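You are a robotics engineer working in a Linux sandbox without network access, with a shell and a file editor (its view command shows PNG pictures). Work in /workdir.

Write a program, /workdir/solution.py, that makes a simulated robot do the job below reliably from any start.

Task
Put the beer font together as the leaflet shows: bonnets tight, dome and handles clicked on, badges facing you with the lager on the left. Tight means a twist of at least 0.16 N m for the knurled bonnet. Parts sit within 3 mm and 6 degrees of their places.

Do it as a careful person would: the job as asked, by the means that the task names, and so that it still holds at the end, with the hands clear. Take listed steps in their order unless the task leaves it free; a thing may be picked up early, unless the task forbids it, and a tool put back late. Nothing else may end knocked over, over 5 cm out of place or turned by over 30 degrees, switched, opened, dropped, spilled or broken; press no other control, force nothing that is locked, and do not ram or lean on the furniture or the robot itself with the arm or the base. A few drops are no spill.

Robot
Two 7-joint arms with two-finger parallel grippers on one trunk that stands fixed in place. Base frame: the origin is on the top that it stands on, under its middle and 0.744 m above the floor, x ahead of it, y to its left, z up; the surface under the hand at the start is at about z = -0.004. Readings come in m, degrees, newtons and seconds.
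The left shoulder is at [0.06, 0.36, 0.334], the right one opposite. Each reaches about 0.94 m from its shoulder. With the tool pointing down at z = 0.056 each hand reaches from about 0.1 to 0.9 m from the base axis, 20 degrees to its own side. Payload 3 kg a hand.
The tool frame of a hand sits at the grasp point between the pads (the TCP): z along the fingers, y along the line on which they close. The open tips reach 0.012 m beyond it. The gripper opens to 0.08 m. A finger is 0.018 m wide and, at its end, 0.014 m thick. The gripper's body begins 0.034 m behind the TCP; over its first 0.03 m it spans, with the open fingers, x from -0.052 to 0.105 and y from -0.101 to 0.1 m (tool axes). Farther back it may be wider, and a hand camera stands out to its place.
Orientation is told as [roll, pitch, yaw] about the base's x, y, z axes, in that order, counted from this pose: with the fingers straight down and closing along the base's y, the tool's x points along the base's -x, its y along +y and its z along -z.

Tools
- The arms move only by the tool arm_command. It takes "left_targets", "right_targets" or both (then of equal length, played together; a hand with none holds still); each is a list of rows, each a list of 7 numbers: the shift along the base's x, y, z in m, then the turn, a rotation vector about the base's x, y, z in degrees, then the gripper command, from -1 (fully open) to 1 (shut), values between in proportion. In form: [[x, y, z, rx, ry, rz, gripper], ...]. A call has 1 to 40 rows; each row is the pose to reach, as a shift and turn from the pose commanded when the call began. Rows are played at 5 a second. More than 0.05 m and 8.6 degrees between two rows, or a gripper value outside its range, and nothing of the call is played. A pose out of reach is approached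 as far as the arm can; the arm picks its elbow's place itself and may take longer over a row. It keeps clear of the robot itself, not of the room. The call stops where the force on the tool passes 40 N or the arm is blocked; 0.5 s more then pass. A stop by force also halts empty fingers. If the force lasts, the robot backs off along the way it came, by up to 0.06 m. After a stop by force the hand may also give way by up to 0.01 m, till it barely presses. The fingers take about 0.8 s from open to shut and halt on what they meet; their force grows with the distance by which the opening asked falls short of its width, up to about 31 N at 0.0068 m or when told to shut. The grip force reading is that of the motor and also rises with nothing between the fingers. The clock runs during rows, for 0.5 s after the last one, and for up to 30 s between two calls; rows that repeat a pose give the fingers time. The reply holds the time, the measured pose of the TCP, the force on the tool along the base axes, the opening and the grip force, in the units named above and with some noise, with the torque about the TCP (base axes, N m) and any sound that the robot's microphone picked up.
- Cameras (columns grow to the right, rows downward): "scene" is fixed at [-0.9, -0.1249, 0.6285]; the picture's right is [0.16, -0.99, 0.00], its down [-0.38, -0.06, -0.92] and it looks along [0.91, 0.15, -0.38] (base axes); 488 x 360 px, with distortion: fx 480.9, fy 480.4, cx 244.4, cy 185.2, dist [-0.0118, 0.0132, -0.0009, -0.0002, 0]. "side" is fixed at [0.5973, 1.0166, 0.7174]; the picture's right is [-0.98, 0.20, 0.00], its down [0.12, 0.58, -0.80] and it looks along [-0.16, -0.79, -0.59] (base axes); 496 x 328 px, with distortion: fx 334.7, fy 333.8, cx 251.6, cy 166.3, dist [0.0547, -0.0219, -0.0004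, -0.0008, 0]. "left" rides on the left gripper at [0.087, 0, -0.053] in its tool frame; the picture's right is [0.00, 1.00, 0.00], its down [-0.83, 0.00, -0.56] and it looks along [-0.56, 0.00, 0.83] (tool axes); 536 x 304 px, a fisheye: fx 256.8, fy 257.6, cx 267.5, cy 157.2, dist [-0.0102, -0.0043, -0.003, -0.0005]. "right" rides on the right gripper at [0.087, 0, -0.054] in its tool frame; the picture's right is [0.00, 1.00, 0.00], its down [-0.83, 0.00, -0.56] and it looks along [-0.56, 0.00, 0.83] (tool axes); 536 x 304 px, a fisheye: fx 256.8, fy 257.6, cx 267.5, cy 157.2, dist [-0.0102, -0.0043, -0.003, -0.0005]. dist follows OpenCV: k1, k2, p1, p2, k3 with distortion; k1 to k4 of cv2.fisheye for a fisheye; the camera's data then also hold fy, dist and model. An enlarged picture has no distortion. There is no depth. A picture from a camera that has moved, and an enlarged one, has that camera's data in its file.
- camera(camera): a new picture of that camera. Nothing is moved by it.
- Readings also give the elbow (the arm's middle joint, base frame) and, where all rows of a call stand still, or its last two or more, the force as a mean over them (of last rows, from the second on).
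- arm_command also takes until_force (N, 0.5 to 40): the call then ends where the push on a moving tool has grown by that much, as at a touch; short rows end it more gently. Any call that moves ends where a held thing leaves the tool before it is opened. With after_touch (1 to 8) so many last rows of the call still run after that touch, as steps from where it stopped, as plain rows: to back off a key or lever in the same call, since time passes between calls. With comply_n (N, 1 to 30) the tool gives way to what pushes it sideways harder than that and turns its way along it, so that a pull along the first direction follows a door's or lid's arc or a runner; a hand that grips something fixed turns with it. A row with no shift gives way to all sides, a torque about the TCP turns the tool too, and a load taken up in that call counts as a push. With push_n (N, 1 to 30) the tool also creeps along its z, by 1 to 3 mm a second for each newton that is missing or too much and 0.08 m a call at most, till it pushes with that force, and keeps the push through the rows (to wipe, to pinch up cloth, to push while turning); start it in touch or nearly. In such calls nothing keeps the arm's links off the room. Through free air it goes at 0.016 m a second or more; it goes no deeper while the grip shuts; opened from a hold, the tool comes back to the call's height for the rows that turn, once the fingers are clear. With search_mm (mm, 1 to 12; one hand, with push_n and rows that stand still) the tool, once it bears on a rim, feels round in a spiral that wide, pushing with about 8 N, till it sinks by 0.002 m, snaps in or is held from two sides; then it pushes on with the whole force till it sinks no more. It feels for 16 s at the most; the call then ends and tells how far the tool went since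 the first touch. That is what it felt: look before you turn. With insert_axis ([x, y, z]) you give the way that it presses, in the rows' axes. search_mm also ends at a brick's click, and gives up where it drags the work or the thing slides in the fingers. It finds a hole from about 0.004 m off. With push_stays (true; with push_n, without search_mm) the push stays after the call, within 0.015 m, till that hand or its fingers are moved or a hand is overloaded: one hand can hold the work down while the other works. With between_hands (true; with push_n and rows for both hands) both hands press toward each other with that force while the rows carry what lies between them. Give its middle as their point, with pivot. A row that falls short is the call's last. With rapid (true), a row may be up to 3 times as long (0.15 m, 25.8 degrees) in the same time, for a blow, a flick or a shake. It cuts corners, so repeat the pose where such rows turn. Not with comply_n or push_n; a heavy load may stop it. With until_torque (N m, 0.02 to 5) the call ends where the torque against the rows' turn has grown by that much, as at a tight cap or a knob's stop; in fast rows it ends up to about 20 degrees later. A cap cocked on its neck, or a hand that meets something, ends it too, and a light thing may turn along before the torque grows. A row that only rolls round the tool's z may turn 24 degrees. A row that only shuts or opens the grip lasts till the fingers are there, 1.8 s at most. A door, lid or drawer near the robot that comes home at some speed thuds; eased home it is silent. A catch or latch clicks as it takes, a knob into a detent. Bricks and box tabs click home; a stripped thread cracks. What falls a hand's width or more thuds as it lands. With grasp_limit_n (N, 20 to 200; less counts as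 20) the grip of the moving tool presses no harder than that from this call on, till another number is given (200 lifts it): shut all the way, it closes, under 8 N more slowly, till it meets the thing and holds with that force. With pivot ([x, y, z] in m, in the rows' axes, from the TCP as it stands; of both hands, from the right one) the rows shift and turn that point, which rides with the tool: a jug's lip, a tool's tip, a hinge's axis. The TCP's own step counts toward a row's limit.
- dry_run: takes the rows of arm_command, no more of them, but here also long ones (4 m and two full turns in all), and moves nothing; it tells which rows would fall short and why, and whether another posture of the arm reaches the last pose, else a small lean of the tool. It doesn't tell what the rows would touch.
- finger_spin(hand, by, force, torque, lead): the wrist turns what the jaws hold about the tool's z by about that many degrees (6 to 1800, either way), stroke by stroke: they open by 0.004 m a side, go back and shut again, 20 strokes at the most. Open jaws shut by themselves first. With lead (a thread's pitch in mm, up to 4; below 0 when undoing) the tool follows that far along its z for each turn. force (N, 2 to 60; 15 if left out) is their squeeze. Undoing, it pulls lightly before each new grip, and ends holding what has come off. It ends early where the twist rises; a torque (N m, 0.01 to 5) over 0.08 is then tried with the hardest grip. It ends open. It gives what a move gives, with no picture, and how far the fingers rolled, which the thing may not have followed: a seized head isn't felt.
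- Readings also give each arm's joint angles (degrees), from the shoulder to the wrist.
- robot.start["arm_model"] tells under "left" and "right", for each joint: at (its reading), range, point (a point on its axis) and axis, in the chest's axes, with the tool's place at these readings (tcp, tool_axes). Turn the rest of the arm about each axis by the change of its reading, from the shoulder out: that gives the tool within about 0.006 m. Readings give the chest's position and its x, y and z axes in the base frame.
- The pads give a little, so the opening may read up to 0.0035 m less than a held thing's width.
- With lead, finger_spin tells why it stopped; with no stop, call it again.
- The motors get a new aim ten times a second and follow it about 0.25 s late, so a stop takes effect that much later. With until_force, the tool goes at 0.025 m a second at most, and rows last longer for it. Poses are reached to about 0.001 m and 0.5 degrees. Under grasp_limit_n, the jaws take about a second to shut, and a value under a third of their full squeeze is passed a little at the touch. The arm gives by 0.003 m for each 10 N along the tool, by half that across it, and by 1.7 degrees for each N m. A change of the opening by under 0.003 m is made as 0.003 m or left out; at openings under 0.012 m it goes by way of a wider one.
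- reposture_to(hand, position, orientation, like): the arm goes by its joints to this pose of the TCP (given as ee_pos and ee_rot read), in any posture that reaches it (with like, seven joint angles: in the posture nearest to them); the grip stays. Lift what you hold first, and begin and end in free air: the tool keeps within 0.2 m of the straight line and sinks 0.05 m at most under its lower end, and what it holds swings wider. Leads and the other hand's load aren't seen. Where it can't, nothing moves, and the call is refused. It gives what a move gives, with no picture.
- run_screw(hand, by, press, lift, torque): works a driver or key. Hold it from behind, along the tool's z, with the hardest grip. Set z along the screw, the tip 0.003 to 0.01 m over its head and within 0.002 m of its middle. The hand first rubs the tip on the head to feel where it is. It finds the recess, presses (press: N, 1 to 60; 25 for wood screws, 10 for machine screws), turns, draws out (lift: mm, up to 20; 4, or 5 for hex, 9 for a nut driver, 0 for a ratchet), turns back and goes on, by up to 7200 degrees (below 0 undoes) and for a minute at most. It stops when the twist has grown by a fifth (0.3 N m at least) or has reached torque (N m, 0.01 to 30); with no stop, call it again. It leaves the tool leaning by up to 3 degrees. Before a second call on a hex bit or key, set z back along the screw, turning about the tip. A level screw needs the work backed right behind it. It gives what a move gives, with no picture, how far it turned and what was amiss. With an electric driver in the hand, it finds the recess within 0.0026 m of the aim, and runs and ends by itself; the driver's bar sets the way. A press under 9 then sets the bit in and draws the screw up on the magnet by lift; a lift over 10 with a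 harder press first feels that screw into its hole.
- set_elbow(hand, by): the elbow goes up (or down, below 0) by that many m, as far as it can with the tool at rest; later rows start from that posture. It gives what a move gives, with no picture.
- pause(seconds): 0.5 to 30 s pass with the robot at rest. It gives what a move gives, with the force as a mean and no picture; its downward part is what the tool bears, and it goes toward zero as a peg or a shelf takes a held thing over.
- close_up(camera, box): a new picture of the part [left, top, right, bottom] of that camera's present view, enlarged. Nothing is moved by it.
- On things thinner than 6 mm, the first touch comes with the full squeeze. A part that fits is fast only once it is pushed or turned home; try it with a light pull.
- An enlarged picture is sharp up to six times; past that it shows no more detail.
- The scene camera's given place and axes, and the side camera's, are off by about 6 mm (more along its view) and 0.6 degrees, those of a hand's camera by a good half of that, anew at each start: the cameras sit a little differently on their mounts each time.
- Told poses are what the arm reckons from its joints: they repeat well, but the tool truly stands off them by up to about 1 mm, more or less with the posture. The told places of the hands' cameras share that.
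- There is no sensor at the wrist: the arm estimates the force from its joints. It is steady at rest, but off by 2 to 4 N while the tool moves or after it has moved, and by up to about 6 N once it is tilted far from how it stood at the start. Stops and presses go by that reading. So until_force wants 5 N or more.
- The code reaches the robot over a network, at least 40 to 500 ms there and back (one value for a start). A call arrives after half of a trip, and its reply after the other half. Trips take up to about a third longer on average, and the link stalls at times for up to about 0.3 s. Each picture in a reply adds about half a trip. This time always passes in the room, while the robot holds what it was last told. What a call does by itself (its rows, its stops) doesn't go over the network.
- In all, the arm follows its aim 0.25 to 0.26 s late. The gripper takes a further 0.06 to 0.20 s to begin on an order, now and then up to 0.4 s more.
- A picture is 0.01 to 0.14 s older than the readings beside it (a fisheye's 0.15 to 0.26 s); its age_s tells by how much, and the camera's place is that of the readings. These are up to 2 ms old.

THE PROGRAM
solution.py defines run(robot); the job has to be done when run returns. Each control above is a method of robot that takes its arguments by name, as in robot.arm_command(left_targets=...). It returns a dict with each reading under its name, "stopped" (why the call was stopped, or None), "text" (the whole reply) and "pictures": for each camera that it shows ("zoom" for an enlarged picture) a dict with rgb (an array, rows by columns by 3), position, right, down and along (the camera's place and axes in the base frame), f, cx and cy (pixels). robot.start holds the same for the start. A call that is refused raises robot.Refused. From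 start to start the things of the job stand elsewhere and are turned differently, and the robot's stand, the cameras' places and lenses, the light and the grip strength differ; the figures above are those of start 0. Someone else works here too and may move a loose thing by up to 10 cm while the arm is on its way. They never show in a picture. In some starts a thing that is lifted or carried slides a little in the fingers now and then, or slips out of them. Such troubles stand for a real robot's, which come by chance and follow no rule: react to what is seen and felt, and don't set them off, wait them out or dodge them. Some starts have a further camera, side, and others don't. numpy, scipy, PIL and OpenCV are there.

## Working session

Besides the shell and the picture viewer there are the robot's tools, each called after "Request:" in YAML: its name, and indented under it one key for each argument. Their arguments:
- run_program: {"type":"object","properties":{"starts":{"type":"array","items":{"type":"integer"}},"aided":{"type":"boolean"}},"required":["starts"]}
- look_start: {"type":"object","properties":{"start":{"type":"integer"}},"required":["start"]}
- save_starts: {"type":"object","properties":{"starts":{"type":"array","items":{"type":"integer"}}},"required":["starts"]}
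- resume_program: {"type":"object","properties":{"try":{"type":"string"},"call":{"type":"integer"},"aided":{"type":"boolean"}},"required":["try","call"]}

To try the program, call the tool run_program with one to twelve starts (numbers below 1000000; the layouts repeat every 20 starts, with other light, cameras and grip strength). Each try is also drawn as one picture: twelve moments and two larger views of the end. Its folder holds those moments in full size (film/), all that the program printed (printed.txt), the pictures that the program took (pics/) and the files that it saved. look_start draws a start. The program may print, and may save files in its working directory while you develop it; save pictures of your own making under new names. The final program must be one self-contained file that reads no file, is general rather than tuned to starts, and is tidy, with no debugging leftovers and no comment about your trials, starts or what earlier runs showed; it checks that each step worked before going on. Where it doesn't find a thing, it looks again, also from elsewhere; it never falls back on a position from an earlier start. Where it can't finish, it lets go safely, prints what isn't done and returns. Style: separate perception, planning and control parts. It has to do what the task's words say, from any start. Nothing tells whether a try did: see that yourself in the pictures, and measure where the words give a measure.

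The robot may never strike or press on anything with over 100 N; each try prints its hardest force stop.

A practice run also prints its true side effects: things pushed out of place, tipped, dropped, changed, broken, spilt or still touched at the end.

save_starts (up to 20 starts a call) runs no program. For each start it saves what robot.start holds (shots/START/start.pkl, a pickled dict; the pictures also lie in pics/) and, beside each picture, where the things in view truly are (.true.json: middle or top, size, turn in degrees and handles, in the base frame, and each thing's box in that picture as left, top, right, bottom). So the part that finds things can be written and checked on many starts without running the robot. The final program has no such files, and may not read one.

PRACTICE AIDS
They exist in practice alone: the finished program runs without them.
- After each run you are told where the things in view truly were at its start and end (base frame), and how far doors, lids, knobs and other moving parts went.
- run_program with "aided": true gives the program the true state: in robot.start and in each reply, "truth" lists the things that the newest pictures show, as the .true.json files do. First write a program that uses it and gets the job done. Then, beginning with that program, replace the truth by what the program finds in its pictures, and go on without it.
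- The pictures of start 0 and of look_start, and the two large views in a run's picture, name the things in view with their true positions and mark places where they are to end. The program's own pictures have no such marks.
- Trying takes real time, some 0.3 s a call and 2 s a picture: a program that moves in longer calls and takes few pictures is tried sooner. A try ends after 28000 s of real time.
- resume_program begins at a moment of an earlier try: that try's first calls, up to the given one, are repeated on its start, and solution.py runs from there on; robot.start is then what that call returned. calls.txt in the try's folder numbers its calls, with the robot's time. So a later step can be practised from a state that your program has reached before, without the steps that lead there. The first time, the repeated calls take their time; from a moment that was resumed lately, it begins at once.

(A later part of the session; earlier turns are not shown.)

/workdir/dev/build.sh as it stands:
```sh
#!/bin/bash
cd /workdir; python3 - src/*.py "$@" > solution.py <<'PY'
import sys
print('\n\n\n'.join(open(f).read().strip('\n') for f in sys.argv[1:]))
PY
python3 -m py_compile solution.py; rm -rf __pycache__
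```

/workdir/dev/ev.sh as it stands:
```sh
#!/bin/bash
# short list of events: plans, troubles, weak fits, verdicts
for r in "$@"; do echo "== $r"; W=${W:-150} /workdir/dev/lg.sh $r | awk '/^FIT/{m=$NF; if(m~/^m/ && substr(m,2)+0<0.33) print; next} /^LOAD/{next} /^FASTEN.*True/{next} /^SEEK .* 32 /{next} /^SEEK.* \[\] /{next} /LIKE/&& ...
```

```bash
cd /workdir; cat src/o_fitter.py src/p_job.py
```

```text
class Handler:
    """Takes parts up and sets them down. Its forces are in newtons."""

    TOUCH, BUMP = 7, 12
    GENTLE, UNLIMITED = 20, 200
    DOUBTFUL, CERTAIN = 0.22, 0.32

    def __init__(self, rig):
        self.rig, self.planner, self.scene = rig, rig.planner, rig.scene
        self.haven = None

    @contextlib.contextmanager
    def visit(self, arm, approach):
        """Brings an arm to the start of an approach, and back out if something there goes wrong."""
        if approach.cost == math.inf:
            raise Setback(f"the {arm.side} arm has no room")
        if not arm.load and arm.opening != approach.opening:
            arm.set_opening(approach.opening)
        self.haven = None
        try:
            self.rig.go(arm, approach.posture)
            yield
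        except Setback as setback:
            if isinstance(setback, Obstruction):
                self.planner.shun(arm, approach)
            if self.haven is not None and arm.miss(self.haven) > 0.003:
                arm.push(self.haven, 0.05)
            raise

    def advance(self, arm, pose):
        """Moves on to a pose that should be in free air, and then is the one to fall back on."""
        arm.move(pose, 0.05, self.BUMP)
        self.haven = pose

    def withdraw(self, arm, pose):
        self.haven = pose
        arm.move(pose, 0.05)

    def look_in(self, arm, approach, balls):
        """Views of balls in the room, taken from two places on the way in."""
        views = []
        for pose in approach.poses[:2]:
            self.advance(arm, pose)
            for view in arm.camera.views_of(balls):
                view.hand += [arm.held] if arm.load else []
                views.append(view)
        return views

    def inspect(self, plan):
        """Looks closely at a plan's part. Returns how well it is seen, and the part as seen."""
        scene, part = self.scene, plan.part
        views = self.look_in(plan.arm, plan.approach, framing(part, 0.01))
        score, seen = find_from_near(part, views, scene.near(part, views))
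        scene.loose.remove(part)
        if score < self.DOUBTFUL:
            scene.disprove(part)
            raise Setback(f"the {part.kind} is not where it was")
        scene.loose.append(seen)
        return score, seen

    def take(self, plan):
        arm = plan.arm
        with self.visit(arm, plan.approach):
            score, seen = self.inspect(plan)
            try:
                approach = self.grasp(plan, seen)
            except Obstruction:
                self.planner.failed_holds.append((seen.kind, plan.hold))
                if score < self.CERTAIN:
                    self.scene.loose.remove(seen)
                    self.scene.mislaid.append(seen)
                raise
            self.scene.loose.remove(seen)
            for pose in approach.poses[3:]:
                self.withdraw(arm, pose)
        self.check_load(arm)

    def grasp(self, plan, part):
        """Closes the fingers on a part as it was just seen. Returns the approach that it took."""
        arm, hold, approach = plan.arm, plan.hold, self.planner.adjusted(plan, part)
        if approach is None:
            raise Setback(f"the {part.kind} lies otherwise than it seemed")
        near, grasp = approach.poses[1:3]
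        if approach.opening != arm.opening:
            arm.set_opening(approach.opening)
        arm.move(near, within=0.001)
        if arm.push(grasp, 0.025, self.TOUCH):
            arm.lower(-0.001, 0.025)
        if arm.miss(grasp) > (0.007 if is_large(part) else 0.003):
            raise Obstruction("the fingers meet something")
        slack = apply(inverse(arm.pose), grasp[:3, 3]) * [1, 0, 1] * (not is_large(part))
        arm.set_opening(0.0, grasp_limit_n=self.GENTLE if part.kind == "seal" else self.UNLIMITED)
        exact = hold.cost < MAKESHIFT and part.kind != "seal"
        least = max(0.85 * hold.width - 0.0015, 0.001) if exact else 0.003
        if not least < arm.width < 1.1 * hold.width + 0.0015:
            arm.set_opening(approach.opening)
            raise Obstruction(f"the fingers did not close on the {part.kind}")
        arm.load = part.at(shift(slack) @ inverse(hold.grip))
        arm.source = Place(shift(off_the_feet(part)) @ part.pose)
        return approach

    def check_load(self, arm):
        """Looks at how the load sits in the fingers, and notes where it was lost if it is gone."""
        views = arm.camera.views_of(framing(arm.held, 0.008))
        if arm.width < 0.001:
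            self.scene.mislaid.append(arm.held)
            arm.load = None
            raise Setback(f"the {self.scene.mislaid[-1].kind} has slipped out of the fingers")
        score, seen = find_in_hand(arm.held, views)
        if score > 0.2:
            arm.load = arm.load.at(inverse(views[0].tool) @ seen.pose)

    def let_go(self, arm, approach):
        """Opens the fingers, and returns the two poses that lead out."""
        arm.load = None
        arm.set_opening(approach.opening)
        return shift(arm.pose[:3, 3] - approach.poses[2, :3, 3]) @ approach.poses[3:]

    def set_down(self, arm, wanted, seat):
        """Sets the load down at the wanted place, or else where there is room."""
        place, approach = self.planner.to_set_down(arm, wanted, seat)
        with self.visit(arm, approach):
            self.advance(arm, approach.poses[1])
            self.check_load(arm)
            part = arm.load.at(place.pose)
            lowest, floor = (thing.surface(0.01)[:, 2].min() for thing in (arm.held, part))
            arm.lower(lowest - floor + (0.0005 if part.kind == "seal" else 0.006), 0.01, self.TOUCH)
            rolls = is_round(part) and is_awry(part)
            (self.scene.mislaid if rolls else self.scene.loose).append(part)
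            for pose in self.let_go(arm, approach):
                self.withdraw(arm, pose)

    def put_back(self, arm, seat):
        """Empties a hand: where its load came from, else where there is room, else right below."""
        for _ in range(3):
            with contextlib.suppress(Setback):
                if arm.load:
                    self.check_load(arm)
                    self.set_down(arm, arm.source, seat)
        if arm.load:
            above = arm.aim
            arm.lower(above[2, 3] - self.scene.table, 0.025, self.TOUCH)
            self.scene.mislaid.append(arm.held)
            arm.load = None
            arm.set_opening(arm.width + 0.012)
            arm.push(above, 0.05)


class Fitter(Handler):
    """Puts parts on their seats and makes them fast."""

    STRONG, FIRM = 20, 29
    TIGHT = 0.3  # N m; the leaflet's 0.16 with a margin for the error of the reading
    FASTENED = ("piston", "bonnet", "dome", "handle")

    def install(self, arm, step):
        """Puts the load on its seat. Says whether it is then felt and seen to be home."""
        approach = self.planner.to_release(arm, step.place(self.scene.font))
        with self.visit(arm, approach):
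            font = self.sight_seat(arm, step, approach)
            seat = approach.poses[2] @ arm.load.pose
            seat[:3, 3] = font.point(step.seat)
            arm.heard = ""
            if not any(self.enter(arm, step, font, seat) for _ in range(2)):
                raise Obstruction(f"the {step.title} does not go in")
            self.scene.fitted[step] = arm.load.at(seat)
            return self.secure(arm, step, font, approach)

    def mend(self, step):
        """Looks again at a part that may not be home, and fastens it anew if it is in its seat."""
        scene, part = self.scene, self.scene.fitted[step]
        plan = self.planner.to_regrasp(part)
        with self.visit(plan.arm, plan.approach):
            views = self.look_in(plan.arm, plan.approach, framing(part, 0.025))
            font = scene.font_near(step.seat, views)
            seen = self.seen_on_seat(step, font, views)
            if seen and step.is_home(font, seen) and step.kind != "bonnet":
                return True
            if seen and step.has_entered(font, seen) and step.kind in self.FASTENED:
                scene.fitted[step] = part.at(shift(seen.ball()[0] - part.ball()[0]) @ part.pose)
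                return self.secure(plan.arm, step, font, self.grasp(plan, scene.fitted[step]))
        del scene.fitted[step]
        (scene.loose if seen else scene.mislaid).append(seen or part)
        raise Setback(f"the {step.title} is not in its place")

    def sight_seat(self, arm, step, approach):
        seated = arm.load.at(self.scene.font.frame(*step.seat))
        height = self.scene.font.point(0, 0, (step.mouth + step.snag) / 2)[2]
        balls = [((*middle[:2], height), radius) for middle, radius in framing(seated, 0.015)]
        return self.scene.font_near(step.seat, self.look_in(arm, approach, balls))

    def seen_on_seat(self, step, font, views):
        """The step's part as the views show it at its seat, or None."""
        part = self.scene.fitted[step].at(font.frame(*step.seat))
        others = [font, *(thing for other, thing in self.scene.fitted.items() if other != step)]
        score, seen = find_seated(part, views, others)
        if score > (0.35 if step.kind == "seal" else 0.18):
            return seen
        return part if step.kind == "seal" and shows_seal(views, font, step.seat) else None

    def enter(self, arm, step, font, seat):
        """Lowers the load into its seat, feeling for the way if need be. Says if it went in."""
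        self.check_load(arm)
        seated = seat @ inverse(arm.load.pose)
        hover = shift(((step.mouth - step.seat[2]) * font.scale + 4) * MM * UP) @ seated
        if not self.planner.allows(arm, [hover, shift(0.002 * UP) @ seated]):
            raise Setback(f"the {step.kind} has shifted too far in the fingers")
        arm.move(hover, force=self.BUMP)
        if step.kind == "seal":
            arm.push(seated, 0.01, self.TOUCH)
            return True
        if (self.press_in if step.kind == "piston" else self.feel_in)(arm, step, font, seated):
            return True
        arm.move(shift(0.02 * UP) @ hover, 0.03)
        return False

    def feel_in(self, arm, step, font, seated):
        """Lowers the load lightly, and feels round for the way if it bears on a rim."""
        for again in (False, True):
            if again:
                arm.play(np.zeros((3, 6)), push_n=8 if is_large(arm.load) else 10, search_mm=4,
                         insert_axis=[0, 0, -1])
            arm.lower(arm.aim[2, 3] - seated[2, 3] + 0.012, 0.011, self.TOUCH)
            if font.drawn(arm.held.origin)[2] < step.snag + again:
                return True
        return False

    def press_in(self, arm, step, font, seated):
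        """Presses a piston in, and a tight seal ahead of it. On the rim, it tries beside that."""
        across = unit(np.cross(seated[:3, 1], UP))
        for x, y in ((0, 0), (1, 0), (-1, 0), (0, 1), (0, -1), (2, 0), (-2, 0)):
            goal = shift(0.0014 * (x * across + y * seated[:3, 1])) @ seated
            if x or y:
                arm.push(shift(0.021 * font.scale * UP) @ goal, 0.02)
            for force in (self.BUMP, self.FIRM, self.FIRM):
                height = self.press(arm, font, goal, force)
                if height < step.snag:
                    return True
            if height < TAP_TOP - 4:
                return True
        return False

    def press(self, arm, font, goal, force):
        """Presses down toward a pose, from right above it. Returns the load's height as drawn."""
        above = shift((arm.aim[2, 3] - goal[2, 3]) * UP) @ goal
        if length(above[:3, 3] - arm.aim[:3, 3]) > 0.0025:
            arm.push(above, 0.01)
        arm.lower(above[2, 3] - goal[2, 3] + 0.015, 0.008, force)
        return font.drawn(arm.held.origin)[2]

    def secure(self, arm, step, font, approach):
        """Fastens a seated load and withdraws. Says whether it is felt and seen to be home."""
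        try:
            fast = self.fasten(arm, step, font)
        finally:
            way_out = self.let_go(arm, approach)
        views = []
        for pose in way_out:
            self.withdraw(arm, pose)
            views += arm.camera.views_of(framing(self.scene.fitted[step], 0.012))
        seen = self.seen_on_seat(step, font, views)
        return fast and seen is not None and step.is_home(font, seen)

    def fasten(self, arm, step, font):
        """Screws, presses or clicks the load home. Says if it was felt or heard to get there."""
        offset = font.point(step.seat) - arm.held.origin
        if step.kind == "bonnet":
            aside = length((arm.pose[:3, 3] - font.point(step.seat))[:2])
            return aside < 0.002 and angle_between(arm.pose[:3, 2], -UP) < 2.5 and self.screw(arm)
        if step.kind in self.FASTENED:
            arm.lower(arm.aim[2, 3] - arm.pose[2, 3], 0.02)
            if step.kind == "piston":
                goal = shift(offset) @ arm.pose
                return offset[2] > 0 or any(self.press(arm, font, goal, force) < step.seat[2] + 2
                                            for force in (self.STRONG, self.FIRM, self.FIRM))
            arm.lower(0.028, 0.008, self.FIRM)
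            return "snap" in arm.heard
        if step.kind != "seal":
            arm.push(shift(*0.6 * offset[:2], 0.001) @ arm.aim, 0.005)
        return True

    def screw(self, arm):
        """Runs the bonnet down, then twists it once more to measure that it is tight."""
        start, posture = arm.pose, arm.posture
        for _ in range(3):
            stopped = arm.call("finger_spin", hand=arm.side, by=1800, force=15, torque=self.TIGHT,
                               lead=1.5)
            arm.opening = arm.width
            if length((arm.pose - start)[:2, 3]) > 0.005:
                arm.lower(-0.02, 0.025)
                return False
            if stopped:
                break
        grasp = shift((arm.pose[2, 3] - start[2, 3]) * UP) @ start
        halfway = arm.kinematics.tool((posture + arm.posture) / 2)[0]
        for degrees in (-math.degrees(difference(start, halfway)[5]), -20, -10):
            arm.move(grasp @ turn("z", degrees))
        arm.set_opening(0.0)
        twist = np.radians(np.outer(np.arange(1, 31), [0, 0, 0, 0, 0, -0.7]))
        return "torque" in (arm.play(twist, until_torque=self.TIGHT) or "")


# ======================================================================================
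# The job
# ======================================================================================

def leaflet_steps():
    steps = [Step("drip tray", "tray", (TRAY_X, 0, 6.4), 11, 8.4),
             Step("drip grid", "grid", (TRAY_X, 0, 23), 31, 24.3)]
    for side, sign in SIDES.items():
        steps += [Step(f"{side} {kind}", kind, (TAP_X, sign * TAP_Y, height), mouth, snag)
                  for kind, height, mouth, snag in (("seal", TAP_TOP - 3, TAP_TOP, TAP_TOP),
                                                    ("piston", 195, 219, 204),
                                                    ("bonnet", 202.8, 245, 216))]
    steps.append(Step("dome", "dome", (0, 0, 227.3), COLUMN_TOP, 231.8))
    steps += [Step(kind, kind, (0, SIDES[side] * TAP_Y, 211), SLOT_TOP, 215)
              for kind, side in (("lager badge", "left"), ("cider badge", "right"))]
    steps += [Step(f"{side} handle", "handle", (TAP_X, sign * TAP_Y, 228), 245, 238)
              for side, sign in SIDES.items()]
    return steps


class Job:
    """Works through the leaflet."""

    ATTEMPTS, DOUBTS = 20, 4

    def __init__(self, robot):
        self.rig = Rig(robot)
        self.scout = Scout(self.rig)
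        self.steps, self.done = leaflet_steps(), []
        self.fitter = None

    def prepare(self):
        self.scout.take_stock([step.kind for step in self.steps])
        self.fitter = Fitter(self.rig)

    def seat_of(self, part):
        scene = self.rig.scene
        steps = [step for step in self.steps if step.kind == part.kind]
        return min(steps, key=lambda step: step in scene.fitted).place(scene.font)

    def parts_for(self, step):
        """The loose parts that would do for a step. Whatever is missing is looked for first."""
        scene = self.rig.scene
        while scene.mislaid:
            part = scene.mislaid.pop()
            self.scout.find(part.kind, part.ball()[0])
        if all(part.kind != step.kind for part in scene.loose):
            self.scout.find(step.kind)
        parts = [part for part in scene.loose if part.kind == step.kind]
        if not parts:
            raise Impasse(f"no {step.kind} is to be found")
        return parts

    def in_the_way(self, step, part):
        """The loose parts that lie on a step's seat, or that the tray and its grid would hem in."""
        scene = self.rig.scene
        seated = part.at(step.place(scene.font).pose)
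        yield from scene.beside(seated, 0.006)
        if is_large(step):
            fittings = [Thing(large.kind, KINDS[large.kind].solids, large.place(scene.font).pose,
                              part.scale) for large in filter(is_large, self.steps)]
            for other in scene.beside(seated, 0.2)[::-1]:
                if not is_large(other) and self.rig.planner.is_hemmed_in(other, fittings):
                    yield other

    def plans_for(self, step, parts):
        """Plans to clear the way, to move the step's part, and to make room around that part."""
        scene, planner = self.rig.scene, self.rig.planner
        for other in self.in_the_way(step, parts[0]):
            yield planner.to_shift(other, self.seat_of(other))[1]
        yield planner.choose(parts, step)
        for other in scene.beside(parts[0], 0.06):
            yield planner.to_shift(other, self.seat_of(other))[1]

    def attempt(self, step):
        """Moves one part, or mends the step's own. Says whether the step is done by that."""
        scene, fitter = self.rig.scene, self.fitter
        if step in scene.fitted:
            return fitter.mend(step)
        parts = self.parts_for(step)
        plan = next(filter(None, self.plans_for(step, parts)), None)
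        if plan is None:
            scene.loose.remove(parts[0])
            scene.disprove(parts[0])
            raise Setback(f"the {step.kind} is out of reach where it seems to be")
        seat = self.seat_of(plan.part)
        try:
            fitter.take(plan)
            if plan.stopover is None:
                return fitter.install(plan.arm, step)
            fitter.set_down(plan.arm, plan.stopover, seat)
            return False
        finally:
            fitter.put_back(plan.arm, seat)

    def check_print(self, step):
        """Takes a badge that does not read right from the front for loose again."""
        scene = self.rig.scene
        seen = self.scout.read(scene.fitted[step])
        if seen is not scene.fitted[step]:
            del scene.fitted[step]
            scene.loose.append(seen)
            raise Setback(f"the {step.title} is the wrong way round")

    def do(self, step):
        """Works at a step. Says whether it is done; if not, its part is at least on the seat."""
        doubts = 0
        for _ in range(self.ATTEMPTS):
            try:
                if self.attempt(step):
                    if is_badge(step):
                        self.check_print(step)
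                    return True
            except Setback as setback:
                print(f"{step.title}: {setback}")
            doubts = doubts + 1 if step in self.rig.scene.fitted else 0
            if doubts == self.DOUBTS:
                return False
        raise Impasse(f"the {step.title} has failed too often")

    def run(self):
        try:
            self.prepare()
            for step in self.steps:
                if self.do(step):
                    self.done.append(step)
                    print(f"{step.title}: done")
        except (Impasse, Setback) as reason:
            print(f"Stopped: {reason}.")
        for arm in self.rig.arms:
            with contextlib.suppress(Setback):
                self.rig.park(arm)
        undone = [step.title for step in self.steps if step not in self.done]
        print("Not done: " + ", ".join(undone) if undone else "The font is put together.")


def run(robot):
    Job(robot).run()
```

```bash
cd /workdir; cat src/m_control.py; cat src/c_parts.py
```

```text
# ======================================================================================
# Control
# ======================================================================================

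class Setback(Exception):
    """Something did not work; the step may be tried again."""


class Obstruction(Setback):
    """An arm did not get where it was to go; it had better try another way."""


class Refusal(Obstruction):
    """The robot has turned a call down, and nothing has moved."""


class Impasse(Exception):
    """The job cannot go on."""


def trouble(stopped):
    """What it means that a move through free air was stopped for this reason."""
    return (Setback if "left the tool" in stopped else Obstruction)(stopped)


class Arm:
    """Moves one arm and its fingers. Both arms share the newest readings.

    Aim and opening are what it was last told. The pose of its load is kept in the tool frame.
    """

    def __init__(self, robot, side, readings):
        self.robot, self.side, self.readings = robot, side, readings
        self.kinematics = Kinematics(side, robot.start)
        self.aim, self.opening = self.pose, WIDEST
        self.load, self.source, self.heard = None, None, ""
        self.resting, self.parked = True, False
        self.camera = Camera(self, robot.start["pictures"][side])

    def reading(self, name):
        return np.array(self.readings[f"{self.side}_{name}"], float)

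    @property
    def pose(self):
        pose = shift(self.reading("ee_pos"))
        pose[:3, :3] = Rotation.from_euler("xyz", self.reading("ee_rot"), degrees=True).as_matrix()
        return pose @ DOWNWARD

    @property
    def posture(self):
        return self.reading("joint angles")

    @property
    def width(self):
        return float(self.reading("width"))

    @property
    def held(self):
        """The load, where it is in the room."""
        return self.load.at(self.pose @ self.load.pose)

    def obstacle(self, posture=PARKED):
        """This arm, in a posture, as the other one has to see it."""
        kinematics = self.kinematics
        frames = kinematics.frames(posture)
        hand = apply(frames[0, -1],
                     np.array([(0, 0, -20), (0, 65, -75), (0, -65, -75), (70, 0, -75)]) * MM)
        return Balls(np.vstack([kinematics.balls(frames)[0], hand]),
                     np.concatenate([kinematics.radii, [0.06] * len(hand)]) + 0.024)

    def call(self, name, **arguments):
        try:
            reply = getattr(self.robot, name)(**arguments)
        except self.robot.Refused as refusal:
            raise Refusal(refusal) from refusal
        self.readings.update(reply)
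        self.resting = name == "pause"
        self.heard += str(reply.get("heard", ""))
        if reply["stopped"] or "hand" in arguments or "push_n" in arguments:
            self.aim = self.pose
        return reply["stopped"]

    def rest(self, seconds=0.5):
        self.call("pause", seconds=seconds)

    def play(self, steps, **options):
        """Plays steps from the aim as rows. Returns why that was stopped, or None."""
        grip = np.clip(1 - 2 * self.opening / WIDEST, -1, 1)
        rows = [[*step[:3], *np.degrees(step[3:]), grip] for step in steps]
        self.aim = nudged(self.aim, steps[-1])
        return self.call("arm_command", **{f"{self.side}_targets": np.array(rows).tolist()},
                         **options)

    def push(self, goal, speed, force=None):
        """Moves the tool straight toward a pose, until it is there or meets that force."""
        step = difference(self.aim, goal)
        count = min(math.ceil(max(length(step[:3]) / (speed * 0.2), length(step[3:]) / 0.1, 1)), 40)
        return self.play([step * (k + 1) / count for k in range(count)],
                         **({"until_force": force} if force else {}))

    def lower(self, distance, speed, force=None):
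        return self.push(shift(-distance * UP) @ self.aim, speed, force)

    def miss(self, goal):
        return length(difference(self.pose, goal) * np.repeat([1, 0.05], 3))

    def move(self, goal, speed=0.06, force=None, within=0.002):
        """Moves the tool straight to a pose, through what should be free air."""
        for again in (False, True):
            if self.miss(goal) < (0.002 if again else within):
                return
            if again:
                self.aim = self.pose
            stopped = self.push(goal, speed, force)
            if stopped:
                raise trouble(stopped)
        if self.miss(goal) > 0.004:
            raise Obstruction(f"the {self.side} arm falls short")

    def set_opening(self, opening, **options):
        self.opening = opening
        if self.play(np.zeros((3, 6)), **options):
            self.play(np.zeros((3, 6)))

    def travel(self, space, goal):
        """Goes round the obstacles to a posture.

        A move that the robot turns down is tried in stages, by other routes, then as plain rows.
        """
        failed = []
        for _ in range(10):
            other = 0 < len(failed) < 4 and space.route(self.posture, goal, failed)
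            route = other or space.route(self.posture, goal) or space.detour(self.posture, goal)
            if not route:
                break
            for posture in route:
                made = (self.reposture(posture)
                        or all(map(self.reposture, np.linspace(self.posture, posture, 5)[1:]))
                        or (failed and not other and self.glide(space, posture)))
                astray = self.kinematics.apart(self.posture, posture) > 0.03
                if not made or (astray and posture is not route[-1]):
                    failed.append(np.concatenate([self.posture, posture]))
                    break
            else:
                return
        raise Obstruction(f"the {self.side} arm finds no way")

    def glide(self, space, posture):
        """Takes the tool by rows along the way that it would go by the joints."""
        count = int(np.abs(posture - self.posture).sum() / 3.5) + 2
        poses = self.kinematics.tool(np.linspace(self.posture, posture, count)[1:])
        for stretch in np.array_split(poses, count // 16 + 1):
            if space.follow(stretch[None], self.posture[None])[1][0] == math.inf:
                return False
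            stopped = self.play([difference(self.aim, pose) for pose in stretch])
            if stopped:
                raise trouble(stopped)
            if self.miss(stretch[-1]) > 0.006:
                self.push(self.pose, 0.1)
                return False
        return True

    def reposture(self, posture):
        pose = self.kinematics.tool(posture)[0] @ DOWNWARD
        angles = Rotation.from_matrix(pose[:3, :3]).as_euler("xyz", degrees=True)
        try:
            stopped = self.call("reposture_to", hand=self.side, position=pose[:3, 3].tolist(),
                                orientation=angles.tolist(), like=posture.tolist())
        except Refusal:
            return False
        if stopped:
            raise trouble(stopped)
        return True


class Camera:
    """The camera on a hand.

    Its correction says how it truly sits on its mount, and its cast how it shows white.
    """

    def __init__(self, arm, picture):
        self.arm = arm
        self.correction, self.cast = np.eye(4), np.array([1, 0.9, 0.8])
        self.focal = np.array([picture["f"], picture["fy"]])
        self.centre = np.array([picture["cx"], picture["cy"]])
        self.size = np.array(picture["rgb"].shape[1::-1])
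        self.mount = inverse(arm.pose) @ View(picture, self, arm.pose, arm.width).told

    def enlarge(self, box):
        arm = self.arm
        if not arm.resting:
            arm.rest()
        reply = arm.robot.close_up(camera=arm.side, box=[float(value) for value in box])
        return View(reply["pictures"]["zoom"], self, arm.pose, arm.width)

    def view_of(self, middle, radius):
        """An enlarged picture of a ball in the room."""
        local = apply(inverse(self.arm.pose @ self.mount @ self.correction), middle)
        aside = math.atan2(length(local[:2]), local[2])
        pixel = np.clip(self.centre + self.focal * aside * unit(local[:2]), 0, self.size)
        half = np.clip(self.focal[0] * math.atan(radius / length(local)), 25, 150)
        return self.enlarge([*np.maximum(pixel - half, 0), *np.minimum(pixel + half, self.size)])

    def views_of(self, balls):
        return [self.view_of(middle, radius) for middle, radius in balls]

    def overview(self):
        """Most of what the camera sees, in three enlarged pictures."""
        return [self.enlarge(np.reshape(box * self.size, -1)) for box in
                np.array([[(0.3, 0), (0.7, 0.74)], [(0.11, 0.07), (0.37, 0.74)],
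                          [(0.63, 0.07), (0.89, 0.74)]])]

    def views_of_pads(self):
        arm = self.arm
        views = [self.view_of(apply(arm.pose, (0.006, side * (arm.width / 2 + 0.006), 0.003)), 0.02)
                 for side in (1, -1)]
        for view in views:
            view.hand = []
        return views


class Rig:
    """Both arms. One works at a time, while the other is parked."""

    def __init__(self, robot):
        readings = dict(robot.start)
        self.arms = [Arm(robot, side, readings) for side in SIDES]
        self.planner = Planner(UnknownScene(), self.arms)

    @property
    def scene(self):
        return self.planner.scene

    def nearest_first(self):
        return sorted(self.arms, key=lambda arm: arm.parked)

    def go(self, arm, posture):
        for other in self.arms:
            if other is not arm:
                self.park(other)
        arm.parked = False
        arm.travel(self.planner.space(arm, load=arm.load), posture)

    def park(self, arm):
        if not arm.parked:
            others = [other.obstacle(other.posture) for other in self.arms if other is not arm]
            arm.travel(Space(arm.kinematics, self.planner.obstacles() + others, self.scene.table,
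                             arm.width, arm.load), PARKED)
            arm.parked = True



# The font stands on the origin of its drawing. Its taps point along -x, and +y is on the left.
SIDES = {"left": 1, "right": -1}
PLATE_TOP, RACK_TOP, COLUMN_TOP, SLOT_TOP, TAP_TOP = 6.2, 9.5, 234.0, 222.0, 211.7
TRAY_X, TAP_X, TAP_Y = -105.0, -75.0, 62.0
LEAFLET_LEAN = 30


def walls(x, y, thickness, height, pose=None, outlined=False):
    """Four walls whose outer faces lie so far from their middle."""
    return [Block(xs, ys, (1, height), pose=pose, outlined=outlined) for side in (1, -1)
            for xs, ys in (((side * (x - thickness), side * x), (-y, y)),
                           ((-x, x), (side * (y - thickness), side * y)))]


def frame_shape(outlined):
    """The low frame on the font's plate in which the tray sits."""
    return walls(49, 94, 3, 11, shift(TRAY_X, 0, 0), outlined)


def tap_shape(pose=None):
    return Lathe([(5.5, 138), (8.4, 180), (14, 180), (14, 201.4), (12, 201.4), (12, TAP_TOP)],
                 [(12, TAP_TOP), (9.9, TAP_TOP), (14, 201.4)], pose)


def font_shape():
    solids = [Block((-165, 45), (-110, 110), (0.3, 4.5)),
              Block((-162, 42), (-107, 107), (4.5, PLATE_TOP), outlined=False),
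              *frame_shape(False),
              Lathe([(36, 5), (36, 10), (25, 18), (25, COLUMN_TOP)],
                    [(25, COLUMN_TOP), (21.9, COLUMN_TOP)]),
              Lathe([(17, -100), (19, -98), (19, 98), (17, 100)],
                    pose=shift(0, 0, 190) @ turn("x", 90))]
    for side in SIDES.values():
        solids += [Block((-7.6, 7.6), (side * 32.4, side * 91.6), (205, SLOT_TOP)),
                   tap_shape(shift(TAP_X, side * TAP_Y, 0)),
                   Lathe([(8, TAP_X), (8, 0)], pose=shift(0, side * TAP_Y, 190) @ turn("y", 90))]
        solids += [Lathe([(3.5, 5), (3.5, 6.4)], [(3.5, 6.4)], shift(x, side * 95, 0), False)
                   for x in (-35, 30)]
    return solids


def rack_shape():
    solids = [Block((-60, 60), (-115, 115), (0, RACK_TOP), rim=True)]
    solids += [Block((-42, -28), (y - 29, y + 29), (RACK_TOP, 22), outlined=False)
               for y in (-50, 50)]
    solids += [Lathe([(r, RACK_TOP), (r, 17)], [(r, 17), (r - 3.7, 17)], shift(35, y, 0))
               for r, y in ((15.8, 85), (15.8, 30), (13.2, -30), (13.2, -85))]
    return solids


def on_leaflet(ys, zs):
    """Points of the leaflet's leaning face, given from the middle of the dark plan on it."""
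    return apply(turn("y", LEAFLET_LEAN) @ shift(-0.3, -135, 45), lattice([0], ys, zs))


def leaflet_shape():
    plan = on_leaflet((-34.5, 34.5), (-34, 34))
    return [Block((0, 185), (-202, 202), (0, 1)),
            Block((0, 2), (-202, 202), (0, 293), pose=turn("y", LEAFLET_LEAN)),
            Block((148, 185), (-190, 190), (1, 248), outlined=False),
            Lines(plan[[(0, 1), (1, 3), (3, 2), (2, 0)], :])]


def beyond_shape():
    """The higher table behind the font's own, and the things on it."""
    return [Block((348, 900), (-900, 900), (0, 135)), Block((420, 900), (-900, 900), (135, 270))]


def tray_shape():
    corners = np.array([(45.3, 90.5), (-45.3, 90.5), (-45.3, -90.5), (45.3, -90.5)])
    rims = [[(*a, z), (*b, z)] for a, b in zip(corners, np.roll(corners, 1, 0)) for z in (0, 22.7)]
    ledges = [[(-42, y, 16), (42, y, 16)] for y in (-81.1, 81.1)]
    return [Block((-45, 45), (-90, 90), (0, 2), outlined=False), *walls(45, 90, 2.7, 22.5),
            Lines(rims + ledges)]


def grid_shape():
    slots = [[(-32, y, 3.5), (32, y, 3.5)]
             for y in np.outer((1, -1), 16.1 + 9.53 * np.arange(7)).flat]
    return [Block((-41, 41), (-86, 86), (0, 3.5)), Lathe([(8, 3.5), (8, 19.6)], [(8, 19.6)]),
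            Lines(slots)]


def seal_shape(width=15.4):
    """A seal, which fingers can squeeze to a smaller width along y."""
    return [Lathe([(7.7, 0), (7.7, 9)], [(7.7, 9), (3.8, 9)], np.diag([1, width / 15.4, 1, 1]))]


class Kind:
    """What is known of a kind of thing.

    Its colour is a range each of redness, yellowness and brightness, and shows at the probes.
    It is sought in steps of grain. Each rest is a way to lie on a level top, with the turn about
    the vertical after which it looks the same; the usual rests come first. With hollow, the middle
    of its top shows dark.
    """

    def __init__(self, solids, colour, probes, grain, rests, usual=1, hollow=False):
        self.solids, self.colour, self.probes = solids, colour, np.array(probes, float)
        self.grain, self.rests, self.usual, self.hollow = grain * MM, rests, usual, hollow


def upright(period=0):
    return np.eye(4), period


def lying(radius, middle, tilt=90):
    return shift(0, 0, radius) @ turn("y", tilt) @ shift(0, 0, -middle), 180


def upturned(height, period=0):
    return shift(0, 0, height) @ turn("y", 180), period


BLACK = ((-0.2, 0.2), (-0.25, 0.25), (0, 0.62))
DARK = ((-0.5, 1.0), (-0.5, 1.0), (0, 0.42))
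WHITE = ((-0.15, 0.11), (-0.14, 0.19), (0.68, 9))
STEEL = ((-0.2, 0.15), (-0.2, 0.29), (0.38, 9))
RED = ((0.55, 9), (-0.7, 9), (0.3, 9))
COPPER = ((0.28, 1.1), (-0.05, 9), (0.4, 9))
YELLOW = ((0, 0.75), (0.5, 9), (0.65, 9))
GREEN = ((-9, -0.1), (0.04, 9), (0.25, 9))
HOLE, BORE = 6.7, 12.4
BADGE = [Block((-4, 4), (-25.9, 25.9), (0, 57.8), rim=True)]

# Things are sought in this order, so that the plainer ones keep their places from the others.
KINDS = {
    "plate": Kind([Block((-105, 105), (-110, 110), (0.3, 4.5))], BLACK,
                  lattice((0, -80, 80), (0, -80, 80), [5]), 8, [upright(90)]),
    "grid": Kind(grid_shape(), BLACK, lattice((0, -36, 36), (0, -80, 80), [3]), 6, [upright(180)]),
    "tray": Kind(tray_shape(), STEEL, lattice((0, -25, 25), (0, -65, 65), [8]), 6, [upright(180)]),
    "dome": Kind([Lathe([(20.5, 0), (20.5, 8.3), (26, 8.3), (26, 19.2), (20, 23), (11, 26.5),
                         (0, 28)], [(26, 19.2)])], COPPER,
                 lattice((0, -12, 12), (0, -12, 12), [20]), 3,
                 [upright(), lying(26, 14), upturned(28)]),
    "lager badge": Kind(BADGE, YELLOW, lattice([0], (0, -20, 20), (32, 50)), 3,
                        [upright(180), lying(4, 29)]),
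    "cider badge": Kind(BADGE, GREEN, lattice([0], (0, -20, 20), (32, 50)), 3,
                        [upright(180), lying(4, 29)]),
    "seal": Kind(seal_shape(), RED, lattice((4, -4), (4, -4), [9]), 1.6,
                 [upright(), lying(7.7, 4.5)]),
    "bonnet": Kind([Lathe([(17, 0), (17, 14.7)], [(17, 14.7), (HOLE, 14.7), (BORE, 0)])], STEEL,
                   lattice((-8.5, 8.5), (-8.5, 8.5), [13]), 2.2,
                   [upright(), lying(17, 7.4), upturned(14.7)], hollow=True),
    "piston": Kind([Lathe([(8, 0), (8, 15), (6, 15), (6, 48), (5.3, 50)], [(5.3, 50), (8, 15)])],
                   WHITE, lattice([0], [0], (25, 5, 14, 36, 46)), 2.6,
                   [upright(), lying(7.4, 25, 93.5), upturned(50)], 2),
    "handle": Kind([Lathe([(10.45, 0), (10.45, 18), (12.7, 65.4), (7.8, 71.8)], [(7.8, 71.8)])],
                   BLACK, lattice([0], [0], (36, 6, 20, 52, 65)), 2.8,
                   [upright(), lying(12.4, 36, 87), upturned(72)], 2),
}

# The hand is drawn in the tool frame.
HAND_BODY = [Block((-23, 23), (-101, 101), (-65, -34)), Block((-32, 32), (-101, 101), (-105, -65)),
             Block((-24, 24), (-90, 90), (-145, -105)), Block((-54, -23), (-18, 18), (-92, -50)),
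             Block((32, 72), (-8, 8), (-112, -75)), Block((72, 112), (-16, 16), (-98, -64)),
             Block((72, 105), (-16, 16), (-64, -48))]
PAD_MIDDLE, PAD_HALF, PAD_GIVE = 3.2, 8.8, 2.4


def finger_shape(opening):
    half = opening / MM / 2
    return [Block((-x, x), (side * (half + inner), side * (half + outer)), zs)
            for side in (1, -1)
            for x, inner, outer, zs in ((PAD_HALF, 0, 14, (-5.6, 12)), (10, 6, 20, (-16, -5.6)),
                                        (10.5, 11, 27, (-34, -16)))]


def pad_edges(opening, side):
    """The edges of a finger's pad that the hand's own camera sees."""
    ends = np.array([[(8.8, 9.1, -5), (8.8, 9.1, 8.5)], [(8.8, 0, -5.4), (8.8, 9, -5.4)],
                     [(8.8, 0, 9.9), (8.8, 8, 9.9)], [(-8, 8.1, -5.4), (8, 8.1, -5.4)],
                     [(-8.8, 0, -5.4), (-8.8, 7, -5.4)]]) + [0, opening / MM / 2, 0]
    return Lines(ends * [1, side, 1])


FEET = np.array([(60, 360, 0), (60, -360, 0)])


def stand_shape():
    """The fixed parts of the robot, in the base frame: its mast and the feet of its arms."""
    solids = [Lathe([(58, -12), (58, 60), (45, 60), (45, 95)], pose=shift(-15, 0, 0)),
              Block((-140, 62), (-32, 32), (88, 120)),
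              Lathe([(27, 0), (27, 900)], pose=shift(-24, 0, 100) @ turn("y", -11))]
    for foot in map(shift, FEET):
        solids += [Block((-150, 97), (-93, 93), (-12, 1), pose=foot),
                   Block((-155, -20), (-92, 92), (0, 75), pose=foot),
                   Lathe([(82, 0), (74, 50), (60, 140), (58, 215)], pose=foot)]
    return solids


def berth_shape():
    """The room around the feet of the arms that the robot keeps its hands out of."""
    profile = [(70, 18), (90, 24), (101, 34), (101, 152), (80, 168), (80, 215)]
    return [Lathe(profile, pose=shift(foot)) for foot in FEET]
```

```bash
cd /workdir; cat dev/dbg.py; cat dev/lg.sh dev/e.sh dev/res.sh; ls runs/046_start47 | head -30
```

```text
import pickle, time, os
np.set_printoptions(suppress=True,linewidth=200,precision=2)
class Spy:
    "logs every call; keeps the pictures' data"
    def __init__(s,robot):
        s.r=robot;s.start=robot.start;s.Refused=robot.Refused;s.n=0;s.f=open('log.txt','w');s.t0=time.time();s.truth=[];s.k=0;s.setbacks=0;s.dump=open('fits.pkl','wb');s.views=open('views.pkl','wb')
    def log(s,*a):
        print(*a,file=s.f,flush=True)
    def __getattr__(s,name):
        def call(**kw):
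            side=kw.get('hand') or kw.get('camera') or ('left' if 'left_targets' in kw else 'right' if 'right_targets' in kw else s.__dict__.get('side','left'))
            s.side=side
            brief=' '.join(f'{k}={v}' if not k.endswith('targets') else f'{len(v)}x{np.round(np.array(v[-1][:3])*1e3,1).tolist()}' for k,v in kw.items() if k not in('hand','camera','position','orientation','like','box','seconds'))
            try: o=getattr(s.r,name)(**kw)
            except s.Refused as e:
                s.log('REFUSED',name,side,np.round(kw.get('like',[])),np.round(kw.get('position',[]),3),e);raise
            s.n+=1
            if s.n>globals().get('MAX_CALLS',1100): raise SystemExit
            if 'time' in o:
                std=('stopped','text','time','pictures','truth','chest position','chest axes','head pan, tilt')
                extra={k:v for k,v in o.items() if k not in std and not k.startswith(('left_','right_')) and 'joints allow' not in k and not k.startswith(('stopped in','stops so far','the hardest')) and 'fingers rolled' not in k}
                s.log(f"  #{s.n} t{o['time']:.0f}/{time.time()-s.t0:.0f}",name[:5],side[0],brief,np.round(np.array(o[side+'_ee_pos'])*1e3,1).tolist(),'F',o[side+'_force'],'w',round(o[side+'_width']*1e3,1),o[side+'_gripper_force'],np.round(o[side+'_joint angles']).astype(int).tolist() if name=='reposture_to' else '','LIKE '+str(np.round(kw['like'])) if 'like' in kw and np.abs(np.array(kw['like'])-o[side+'_joint angles']).max()>8 else '','M',o[side+'_moment'],'R',o[side+'_ee_rot'],'STOP '+o['stopped'][11:].replace(' hand): the force on the tool changed by as much as was asked',' uf)').replace('; the commanded pose now lies on the row\'s line, as far along as the tool got','') if o['stopped'] else '','EXTRA '+str(extra) if extra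 else '')
                if name=='finger_spin' or o['stopped'] or 'search_mm' in kw: print(s.n,o['text'],file=open('texts.txt','a'))
            if o.get('truth'): s.truth=o['truth'];print(s.n,o['truth'],file=open('truth.txt','a'))
            return o
        return call
def pack(v):
    return dict(n=v.n,f=v.focal,cx=v.centre[0],cy=v.centre[1],told=v.told,side=v.camera.arm.side,corr=v.camera.correction.copy(),cast=getattr(v.camera,'cast',None),hand=(v.tool,v.opening),more=v.hand)
def _tile(v,th,others,size=300):
    k=size/max(v.rgb.shape[:2]);im=cv2.resize((255*(v.rgb[...,::-1]/255.)**0.75).astype(np.uint8),None,fx=k,fy=k,interpolation=cv2.INTER_AREA)
    P,_=v.outline(th,v.pixel_size(th.ball()[0])*9,others)
    for u,w in (v.project(P)+.5)*k-.5: cv2.circle(im,(int(u*16),int(w*16)),8,(0,255,0),-1,cv2.LINE_AA,4)
    return im[::-1,::-1]
def _install(S):
    import sys
    G=globals();depth=[0]
    e0=Camera.enlarge
    def enlarge(self,box):
        v=e0(self,box);v.n=S.n;pickle.dump((S.n,cv2.imencode('.jpg',v.rgb,[cv2.IMWRITE_JPEG_QUALITY,95])[1],pack(v)),S.views);S.views.flush();return v
    Camera.enlarge=enlarge
    def wrapfit(name,oi):
        f0=G[name]
        def f(*a,**k):
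            depth[0]+=1
            try: r=f0(*a,**k)
            finally: depth[0]-=1
            g,V=a[:2]
            if depth[0]==0 and 0<len(V)<=4 and g.kind!='pads':
                th=r[1] if isinstance(r,tuple) else r;oth=a[oi] if len(a)>oi else k.get('others',());S.k+=1
                R=V[-1].tool[:3,:3];who=sys._getframe(1).f_code.co_name
                c=g.drawn(g.ball()[0]) if g.kind!='font' else g.drawn(V[-1].tool[:3,3])
                S.log(f'FIT{S.k} {who} {g.kind} tool-d',(th.point(c)-g.point(c))@R*1e3,np.degrees(difference(g.pose,th.pose)[3:]@R),f's{th.scale/g.scale:.3f} g{grade(g,V,.0004,oth):.2f}>{grade(th,V,.0004,oth):.2f}',f'm{r[0]:.2f}' if isinstance(r,tuple) else '')
                cv2.imwrite(f'f{S.k}.jpg',np.hstack([_tile(v,th,oth) for v in V]))
                pickle.dump((S.k,who,g,th,[pack(v) for v in V],list(oth)),S.dump);S.dump.flush()
            return r
        G[name]=f
    wrapfit('fit',4);wrapfit('settle',4)
    for n,i in (('find_in_hand',9),('find_seated',2),('find_from_near',2)):
        if n in G: wrapfit(n,i)
    s0=Scene.seek
    def seek(self,name,views,*a,**k):
        t=time.time();depth[0]+=1
        try: r=s0(self,name,views,*a,**k)
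        finally: depth[0]-=1
        S.log('SEEK',name,len(views),[(round(float(m),2),(th.ball()[0]*1e3).round().tolist(),round(float(th.axis[2]),2)) for m,th in r],f'{time.time()-t:.0f}s')
        pickle.dump(([pack(v) for v in views],self),open(f'seek{S.n}_{name[:4]}.pkl','wb'));return r
    Scene.seek=seek
    c0=Planner.choose
    def choose(self,parts,step,*a,**k):
        t=time.time();pickle.dump((self.scene,step),open(f'scene{S.n}.pkl','wb'));r=c0(self,parts,step,*a,**k)
        S.log(f'CHOOSE @{S.n}',step.title,r and (r[1].side,'tilt',round(angle_between(r[2].grip[:3,2],-UP)*np.sign(r[2].grip[2,0]+1e-9)),round(float(r[2].cost),2),round(float(r[3].cost),2),round(float(r[3].opening),3)),f'{time.time()-t:.0f}s');return r
    Planner.choose=choose
    def after(cls,name,fn):
        f0=getattr(cls,name)
        def f(self,*a,**k):
            r=f0(self,*a,**k);fn(r,self,*a);return r
        setattr(cls,name,f)
    def true(kind,near):
        c=[x for x in S.truth if kind in x['name']]
        return min(c,key=lambda x:length(x['centre']-near)) if c else None
    def cmp(th):
        m=th.point(th.drawn(th.corners()).min(0)/2+th.drawn(th.corners()).max(0)/2);x=true(th.kind,m)
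        return '' if not x else f"true-belief {((x['centre']-m)*1e3).round(1)} tilt {x.get('tilt',0)}/{angle_between(th.axis,UP):.0f}"
    after(Fitter,'enter',lambda r,self,arm,step,font,seat:S.log('ENTER',step.title,r,font.drawn(arm.held.origin)-step.seat,cmp(arm.held)))
    after(Fitter,'fasten',lambda r,self,arm,step,*a:S.log('FASTEN',step.title,r))
    after(Handler,'check_load',lambda r,self,arm:S.log('LOAD',cmp(arm.held)))
    after(Fitter,'seen_on_seat',lambda r,self,step,font,views:S.log('SEEN',step.title,r and (step.is_home(font,r),font.drawn(r.origin)-step.seat,cmp(r))))
    after(Planner,'to_regrasp',lambda r,self,part:S.log('MEND',part.kind,r.arm.side,r.hold.cost,r.approach.cost))
    after(Planner,'to_shift',lambda r,self,part,seat:S.log('SHIFT',part.kind,r[0],r[1] and (r[1].arm.side,r[1].hold.cost,r[1].stopover.pose[:3,3].round(3))))
    after(Scout,'read',lambda r,self,b:S.log('READ',r is b))
    if 'DROPS' in G:
        # DROPS: {step title: list of moments ('low' / 'high')}; opens the fingers behind the program's back
        def drop(self,arm):
            if G['DROPS'].get(S.step) and G['DROPS'][S.step][0]==sys._getframe(1).f_locals['when']:
                G['DROPS'][S.step].pop(0);S.log('DROP',arm.load.kind,(arm.pose[:3,3]*1e3).round())
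                arm.set_opening(min(arm.width+.02,.08));arm.rest(1);arm.set_opening(0.);S.setbacks-=2
        t0=Handler.take
        def take(self,plan):
            t0(self,plan);when='low';drop(self,plan.arm)
            if plan.arm.width<.001: self.check_load(plan.arm)
        Handler.take=take
        r0=Arm.reposture
        def reposture(self,q):
            r=r0(self,q);when='high'
            if self.load and r:
                drop(None,self)
                if self.width<.001: raise Setback('left the tool')
            return r
        Arm.reposture=reposture
    i0=Setback.__init__
    def init(self,*a):
        i0(self,*a)
        if not isinstance(self,Refusal): S.log('SETBACK',*a);S.setbacks+=1
        if S.setbacks>G.get('MAX_SETBACKS',9): raise SystemExit
    Setback.__init__=init
    for c in list(G.values()):
        if isinstance(c,type) and c.__module__==Job.__module__ and c.__name__!='Job':
            c.__module__='__main__';setattr(sys.modules['__main__'],c.__name__,c)
    d0=Job.do
    def do(self,step):
        pickle.dump((self.rig.scene,[(a.camera.correction,a.camera.cast,a.parked,a.opening,a.load) for a in self.rig.arms],step.title,S.start0),open(f'state{S.n}.pkl','wb'))
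        S.log(f'STEP @{S.n}',step.title);S.step=step.title
        if step.title in G.get('SKIP',()): return False
        if step.title==G.get('STOP_AT'): raise SystemExit
        return d0(self,step)
    Job.do=do
    if 'RESUME' in G:
        scene,arms,title,S.start=pickle.loads(G['RESUME'])
        def prepare(self):
            self.rig.planner.scene=scene;self.fitter=Fitter(self.rig)
            scene.font.solids=font_shape();scene.stand.solids=stand_shape()
            for t in scene.loose+list(scene.fitted.values()): t.solids=KINDS[t.kind].solids
            for a,x in zip(self.rig.arms,arms): a.camera.correction,a.camera.cast,a.parked,a.opening,a.load=x
            self.steps[:]=self.steps[[s.title for s in self.steps].index(title):];self.rig.arms[0].rest()
        Job.prepare=prepare
    S.start0={k:v for k,v in S.start.items() if k!='truth'}
    S.start0['pictures']={k:dict(p,rgb=np.zeros((*p['rgb'].shape[:2],0),np.uint8)) for k,p in S.start['pictures'].items()}
_run=run
def run(robot):
    S=Spy(robot);_install(S)
    try: _run(S)
    except SystemExit: pass
#!/bin/bash
# usage: lg.sh RUN [lo hi] : events only, or all calls between two call numbers
d=$(ls -d /workdir/runs/*$1* | tail -1)
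if [ -z "$2" ]; then grep -E "^[A-Z]|EXTRA|LIKE|STOP" $d/log.txt | grep -vE "^STEP|STOP.* uf\)" ; else awk -v lo=$2 -v hi=$3 '/^  #/{n=substr($1,2)+0} n>=lo&&n<=hi' $d/log.txt | grep -v " pause "; fi | sed -E 's/^ +//; s/ +/ /g; s/, /,/g; s/\[ /[/g; s/ \]/]/g; s/t[0-9]+\/[0-9]+ //; s/arm_c //; s/until_force/uf/; s/tool-d //; s/true-belief /T/; s/find_//; s/np.float64//g; s/np.(True|False)_/\1/g; s/array//g' | if [ -z "$M" ]; then sed -E 's/M \[[^]]*\] R \[[^]]*\]//'; else cat; fi | cut -c1-${W:-210}
#!/bin/bash
/workdir/dev/ev.sh "$@" | grep -v 'EXTRA {head' | grep -v '^ENTER.*True\|^SEEN.*True\|seen_on_seat seal\|^CHOOSE.*None\|^SHIFT.*inf\|^REFUSED\|left the tool$\|has slipped\|^#.* finge' | awk '/^CHOOSE/{split($0,a,","); if(a[4]+a[5]<4) next} /check_load/{if(substr($NF,2)+0>0.2) next} {print}' | sed -E 's/SETBACK the//; s/\.0([],])/\1/g; s/([0-9]\.[0-9][0-9])[0-9]{5,}/\1/g; s/ where it seems to be//; s/^(FIT[0-9]+ [a-z_]+ [a-z ]+) .* g/\1 g/; s/ [0-9]+s$//' | uniq
#!/bin/bash
# usage: res.sh RUNPREFIX CALL [stop title] : dev build that resumes from that state
cd /workdir; python3 -c "
import glob,sys
b=open(glob.glob('runs/$1*/state$2.pkl')[0],'rb').read()
print('RESUME=bytes.fromhex(%r)'%b.hex());print('STOP_AT=%r'%'$3')" > /tmp/res.py; dev/build.sh /tmp/res.py dev/dbg.py $4
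calls.txt
f1.jpg
f10.jpg
f11.jpg
f12.jpg
f13.jpg
f14.jpg
f15.jpg
f16.jpg
f17.jpg
f18.jpg
f19.jpg
f2.jpg
f20.jpg
f21.jpg
f22.jpg
f23.jpg
f24.jpg
f25.jpg
f26.jpg
f27.jpg
f28.jpg
f29.jpg
f3.jpg
f30.jpg
f31.jpg
f32.jpg
f33.jpg
f34.jpg
f35.jpg
```

```bash
cd /workdir; dev/lg.sh 046_start47 226 246 | grep -v 'EXTRA {hardest press' | cut -c1-220 | head -50
```

```text
#226 repos r [125.8,215.8,240.5] F [-0.5,-1.0,-2.7] w 3.0 27.6 [112,6,-28,133,54,22,-13]  
#227 repos r [132.4,188.0,148.1] F [0.4,-1.4,-4.4] w 3.0 28.0 [119,18,-36,132,47,28,-6]  
#228 repos r [178.9,190.7,138.2] F [0.3,0.8,-2.8] w 3.0 28.3 [116,21,-36,131,37,23,19]  
#229 repos r [126.5,158.9,56.2] F [0.8,0.7,-4.1] w 3.0 27.4 [113,29,-27,130,30,26,12]  
#233 r 2x[6.6,-5.1,-5.7] uf=12 [133.8,153.7,50.9] F [-0.3,0.5,-2.5] w 3.0 28.1  
FIT12 font_near font [0.42 -0.48 0.09] [0. 0. 0.01] s1.000 g0.47>0.53 
FIT13 check_load tray [0.01 0.31 0.63] [0.18 0.49 -0.05] s0.999 g0.40>0.41 m0.44
LOAD T[-0.3 -0.4 1.2] tilt 0/0
#239 r 2x[0.3,-0.9,-15.5] uf=12 [134.1,153.0,35.7] F [-0.5,0.0,-1.5] w 3.0 27.6  
#240 r 10x[0.0,0.0,-20.8] uf=7 [134.0,153.3,25.7] F [-2.3,-0.7,-2.5] w 3.0 27.7  STOP row 7 (right uf) 
ENTER drip tray True [0.22 0.7 -0.25] T[-0.7 -1.1 1.1] tilt 0/0
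#241 r 2x[-0.4,-0.2,1.0] [133.0,153.1,26.3] F [-1.3,-0.7,-2.1] w 3.0 28.2  
FASTEN drip tray True
#242 r 3x[0.0,0.0,0.0] [133.3,153.0,26.3] F [0.0,-0.8,-1.0] w 18.0 0.1  
#243 r 4x[-0.5,-0.1,34.6] [131.8,152.8,53.6] F [1.8,0.6,-1.5] w 18.0 0.0  STOP row 4 (right hand): the force on the tool passed its limit at 75 N (the readings are from after the stop); the commanded pose is no
SETBACK stopped in row 4 (right hand): the force on the tool passed its limit at 75 N (the readings are from after the stop); the commanded pose is now the measured one
#244 r 1x[1.4,0.1,7.7] [133.4,154.2,56.7] F [-1.2,-0.4,-1.9] w 18.0 0.0  STOP row 1 (right hand): the force on the tool passed its limit at 45 N (the readings are from after the stop); the commanded pose is now
MEND tray right 0.3333333333333333 10.26544012234227
#245 r 3x[0.0,0.0,0.0] [133.7,154.1,56.5] F [-1.3,0.3,-1.3] w 18.0 0.2  
#246 repos r [100.3,216.3,111.3] F [-0.2,0.3,-0.5] w 18.0 0.0 [113,25,-25,127,27,24,-14]  
```

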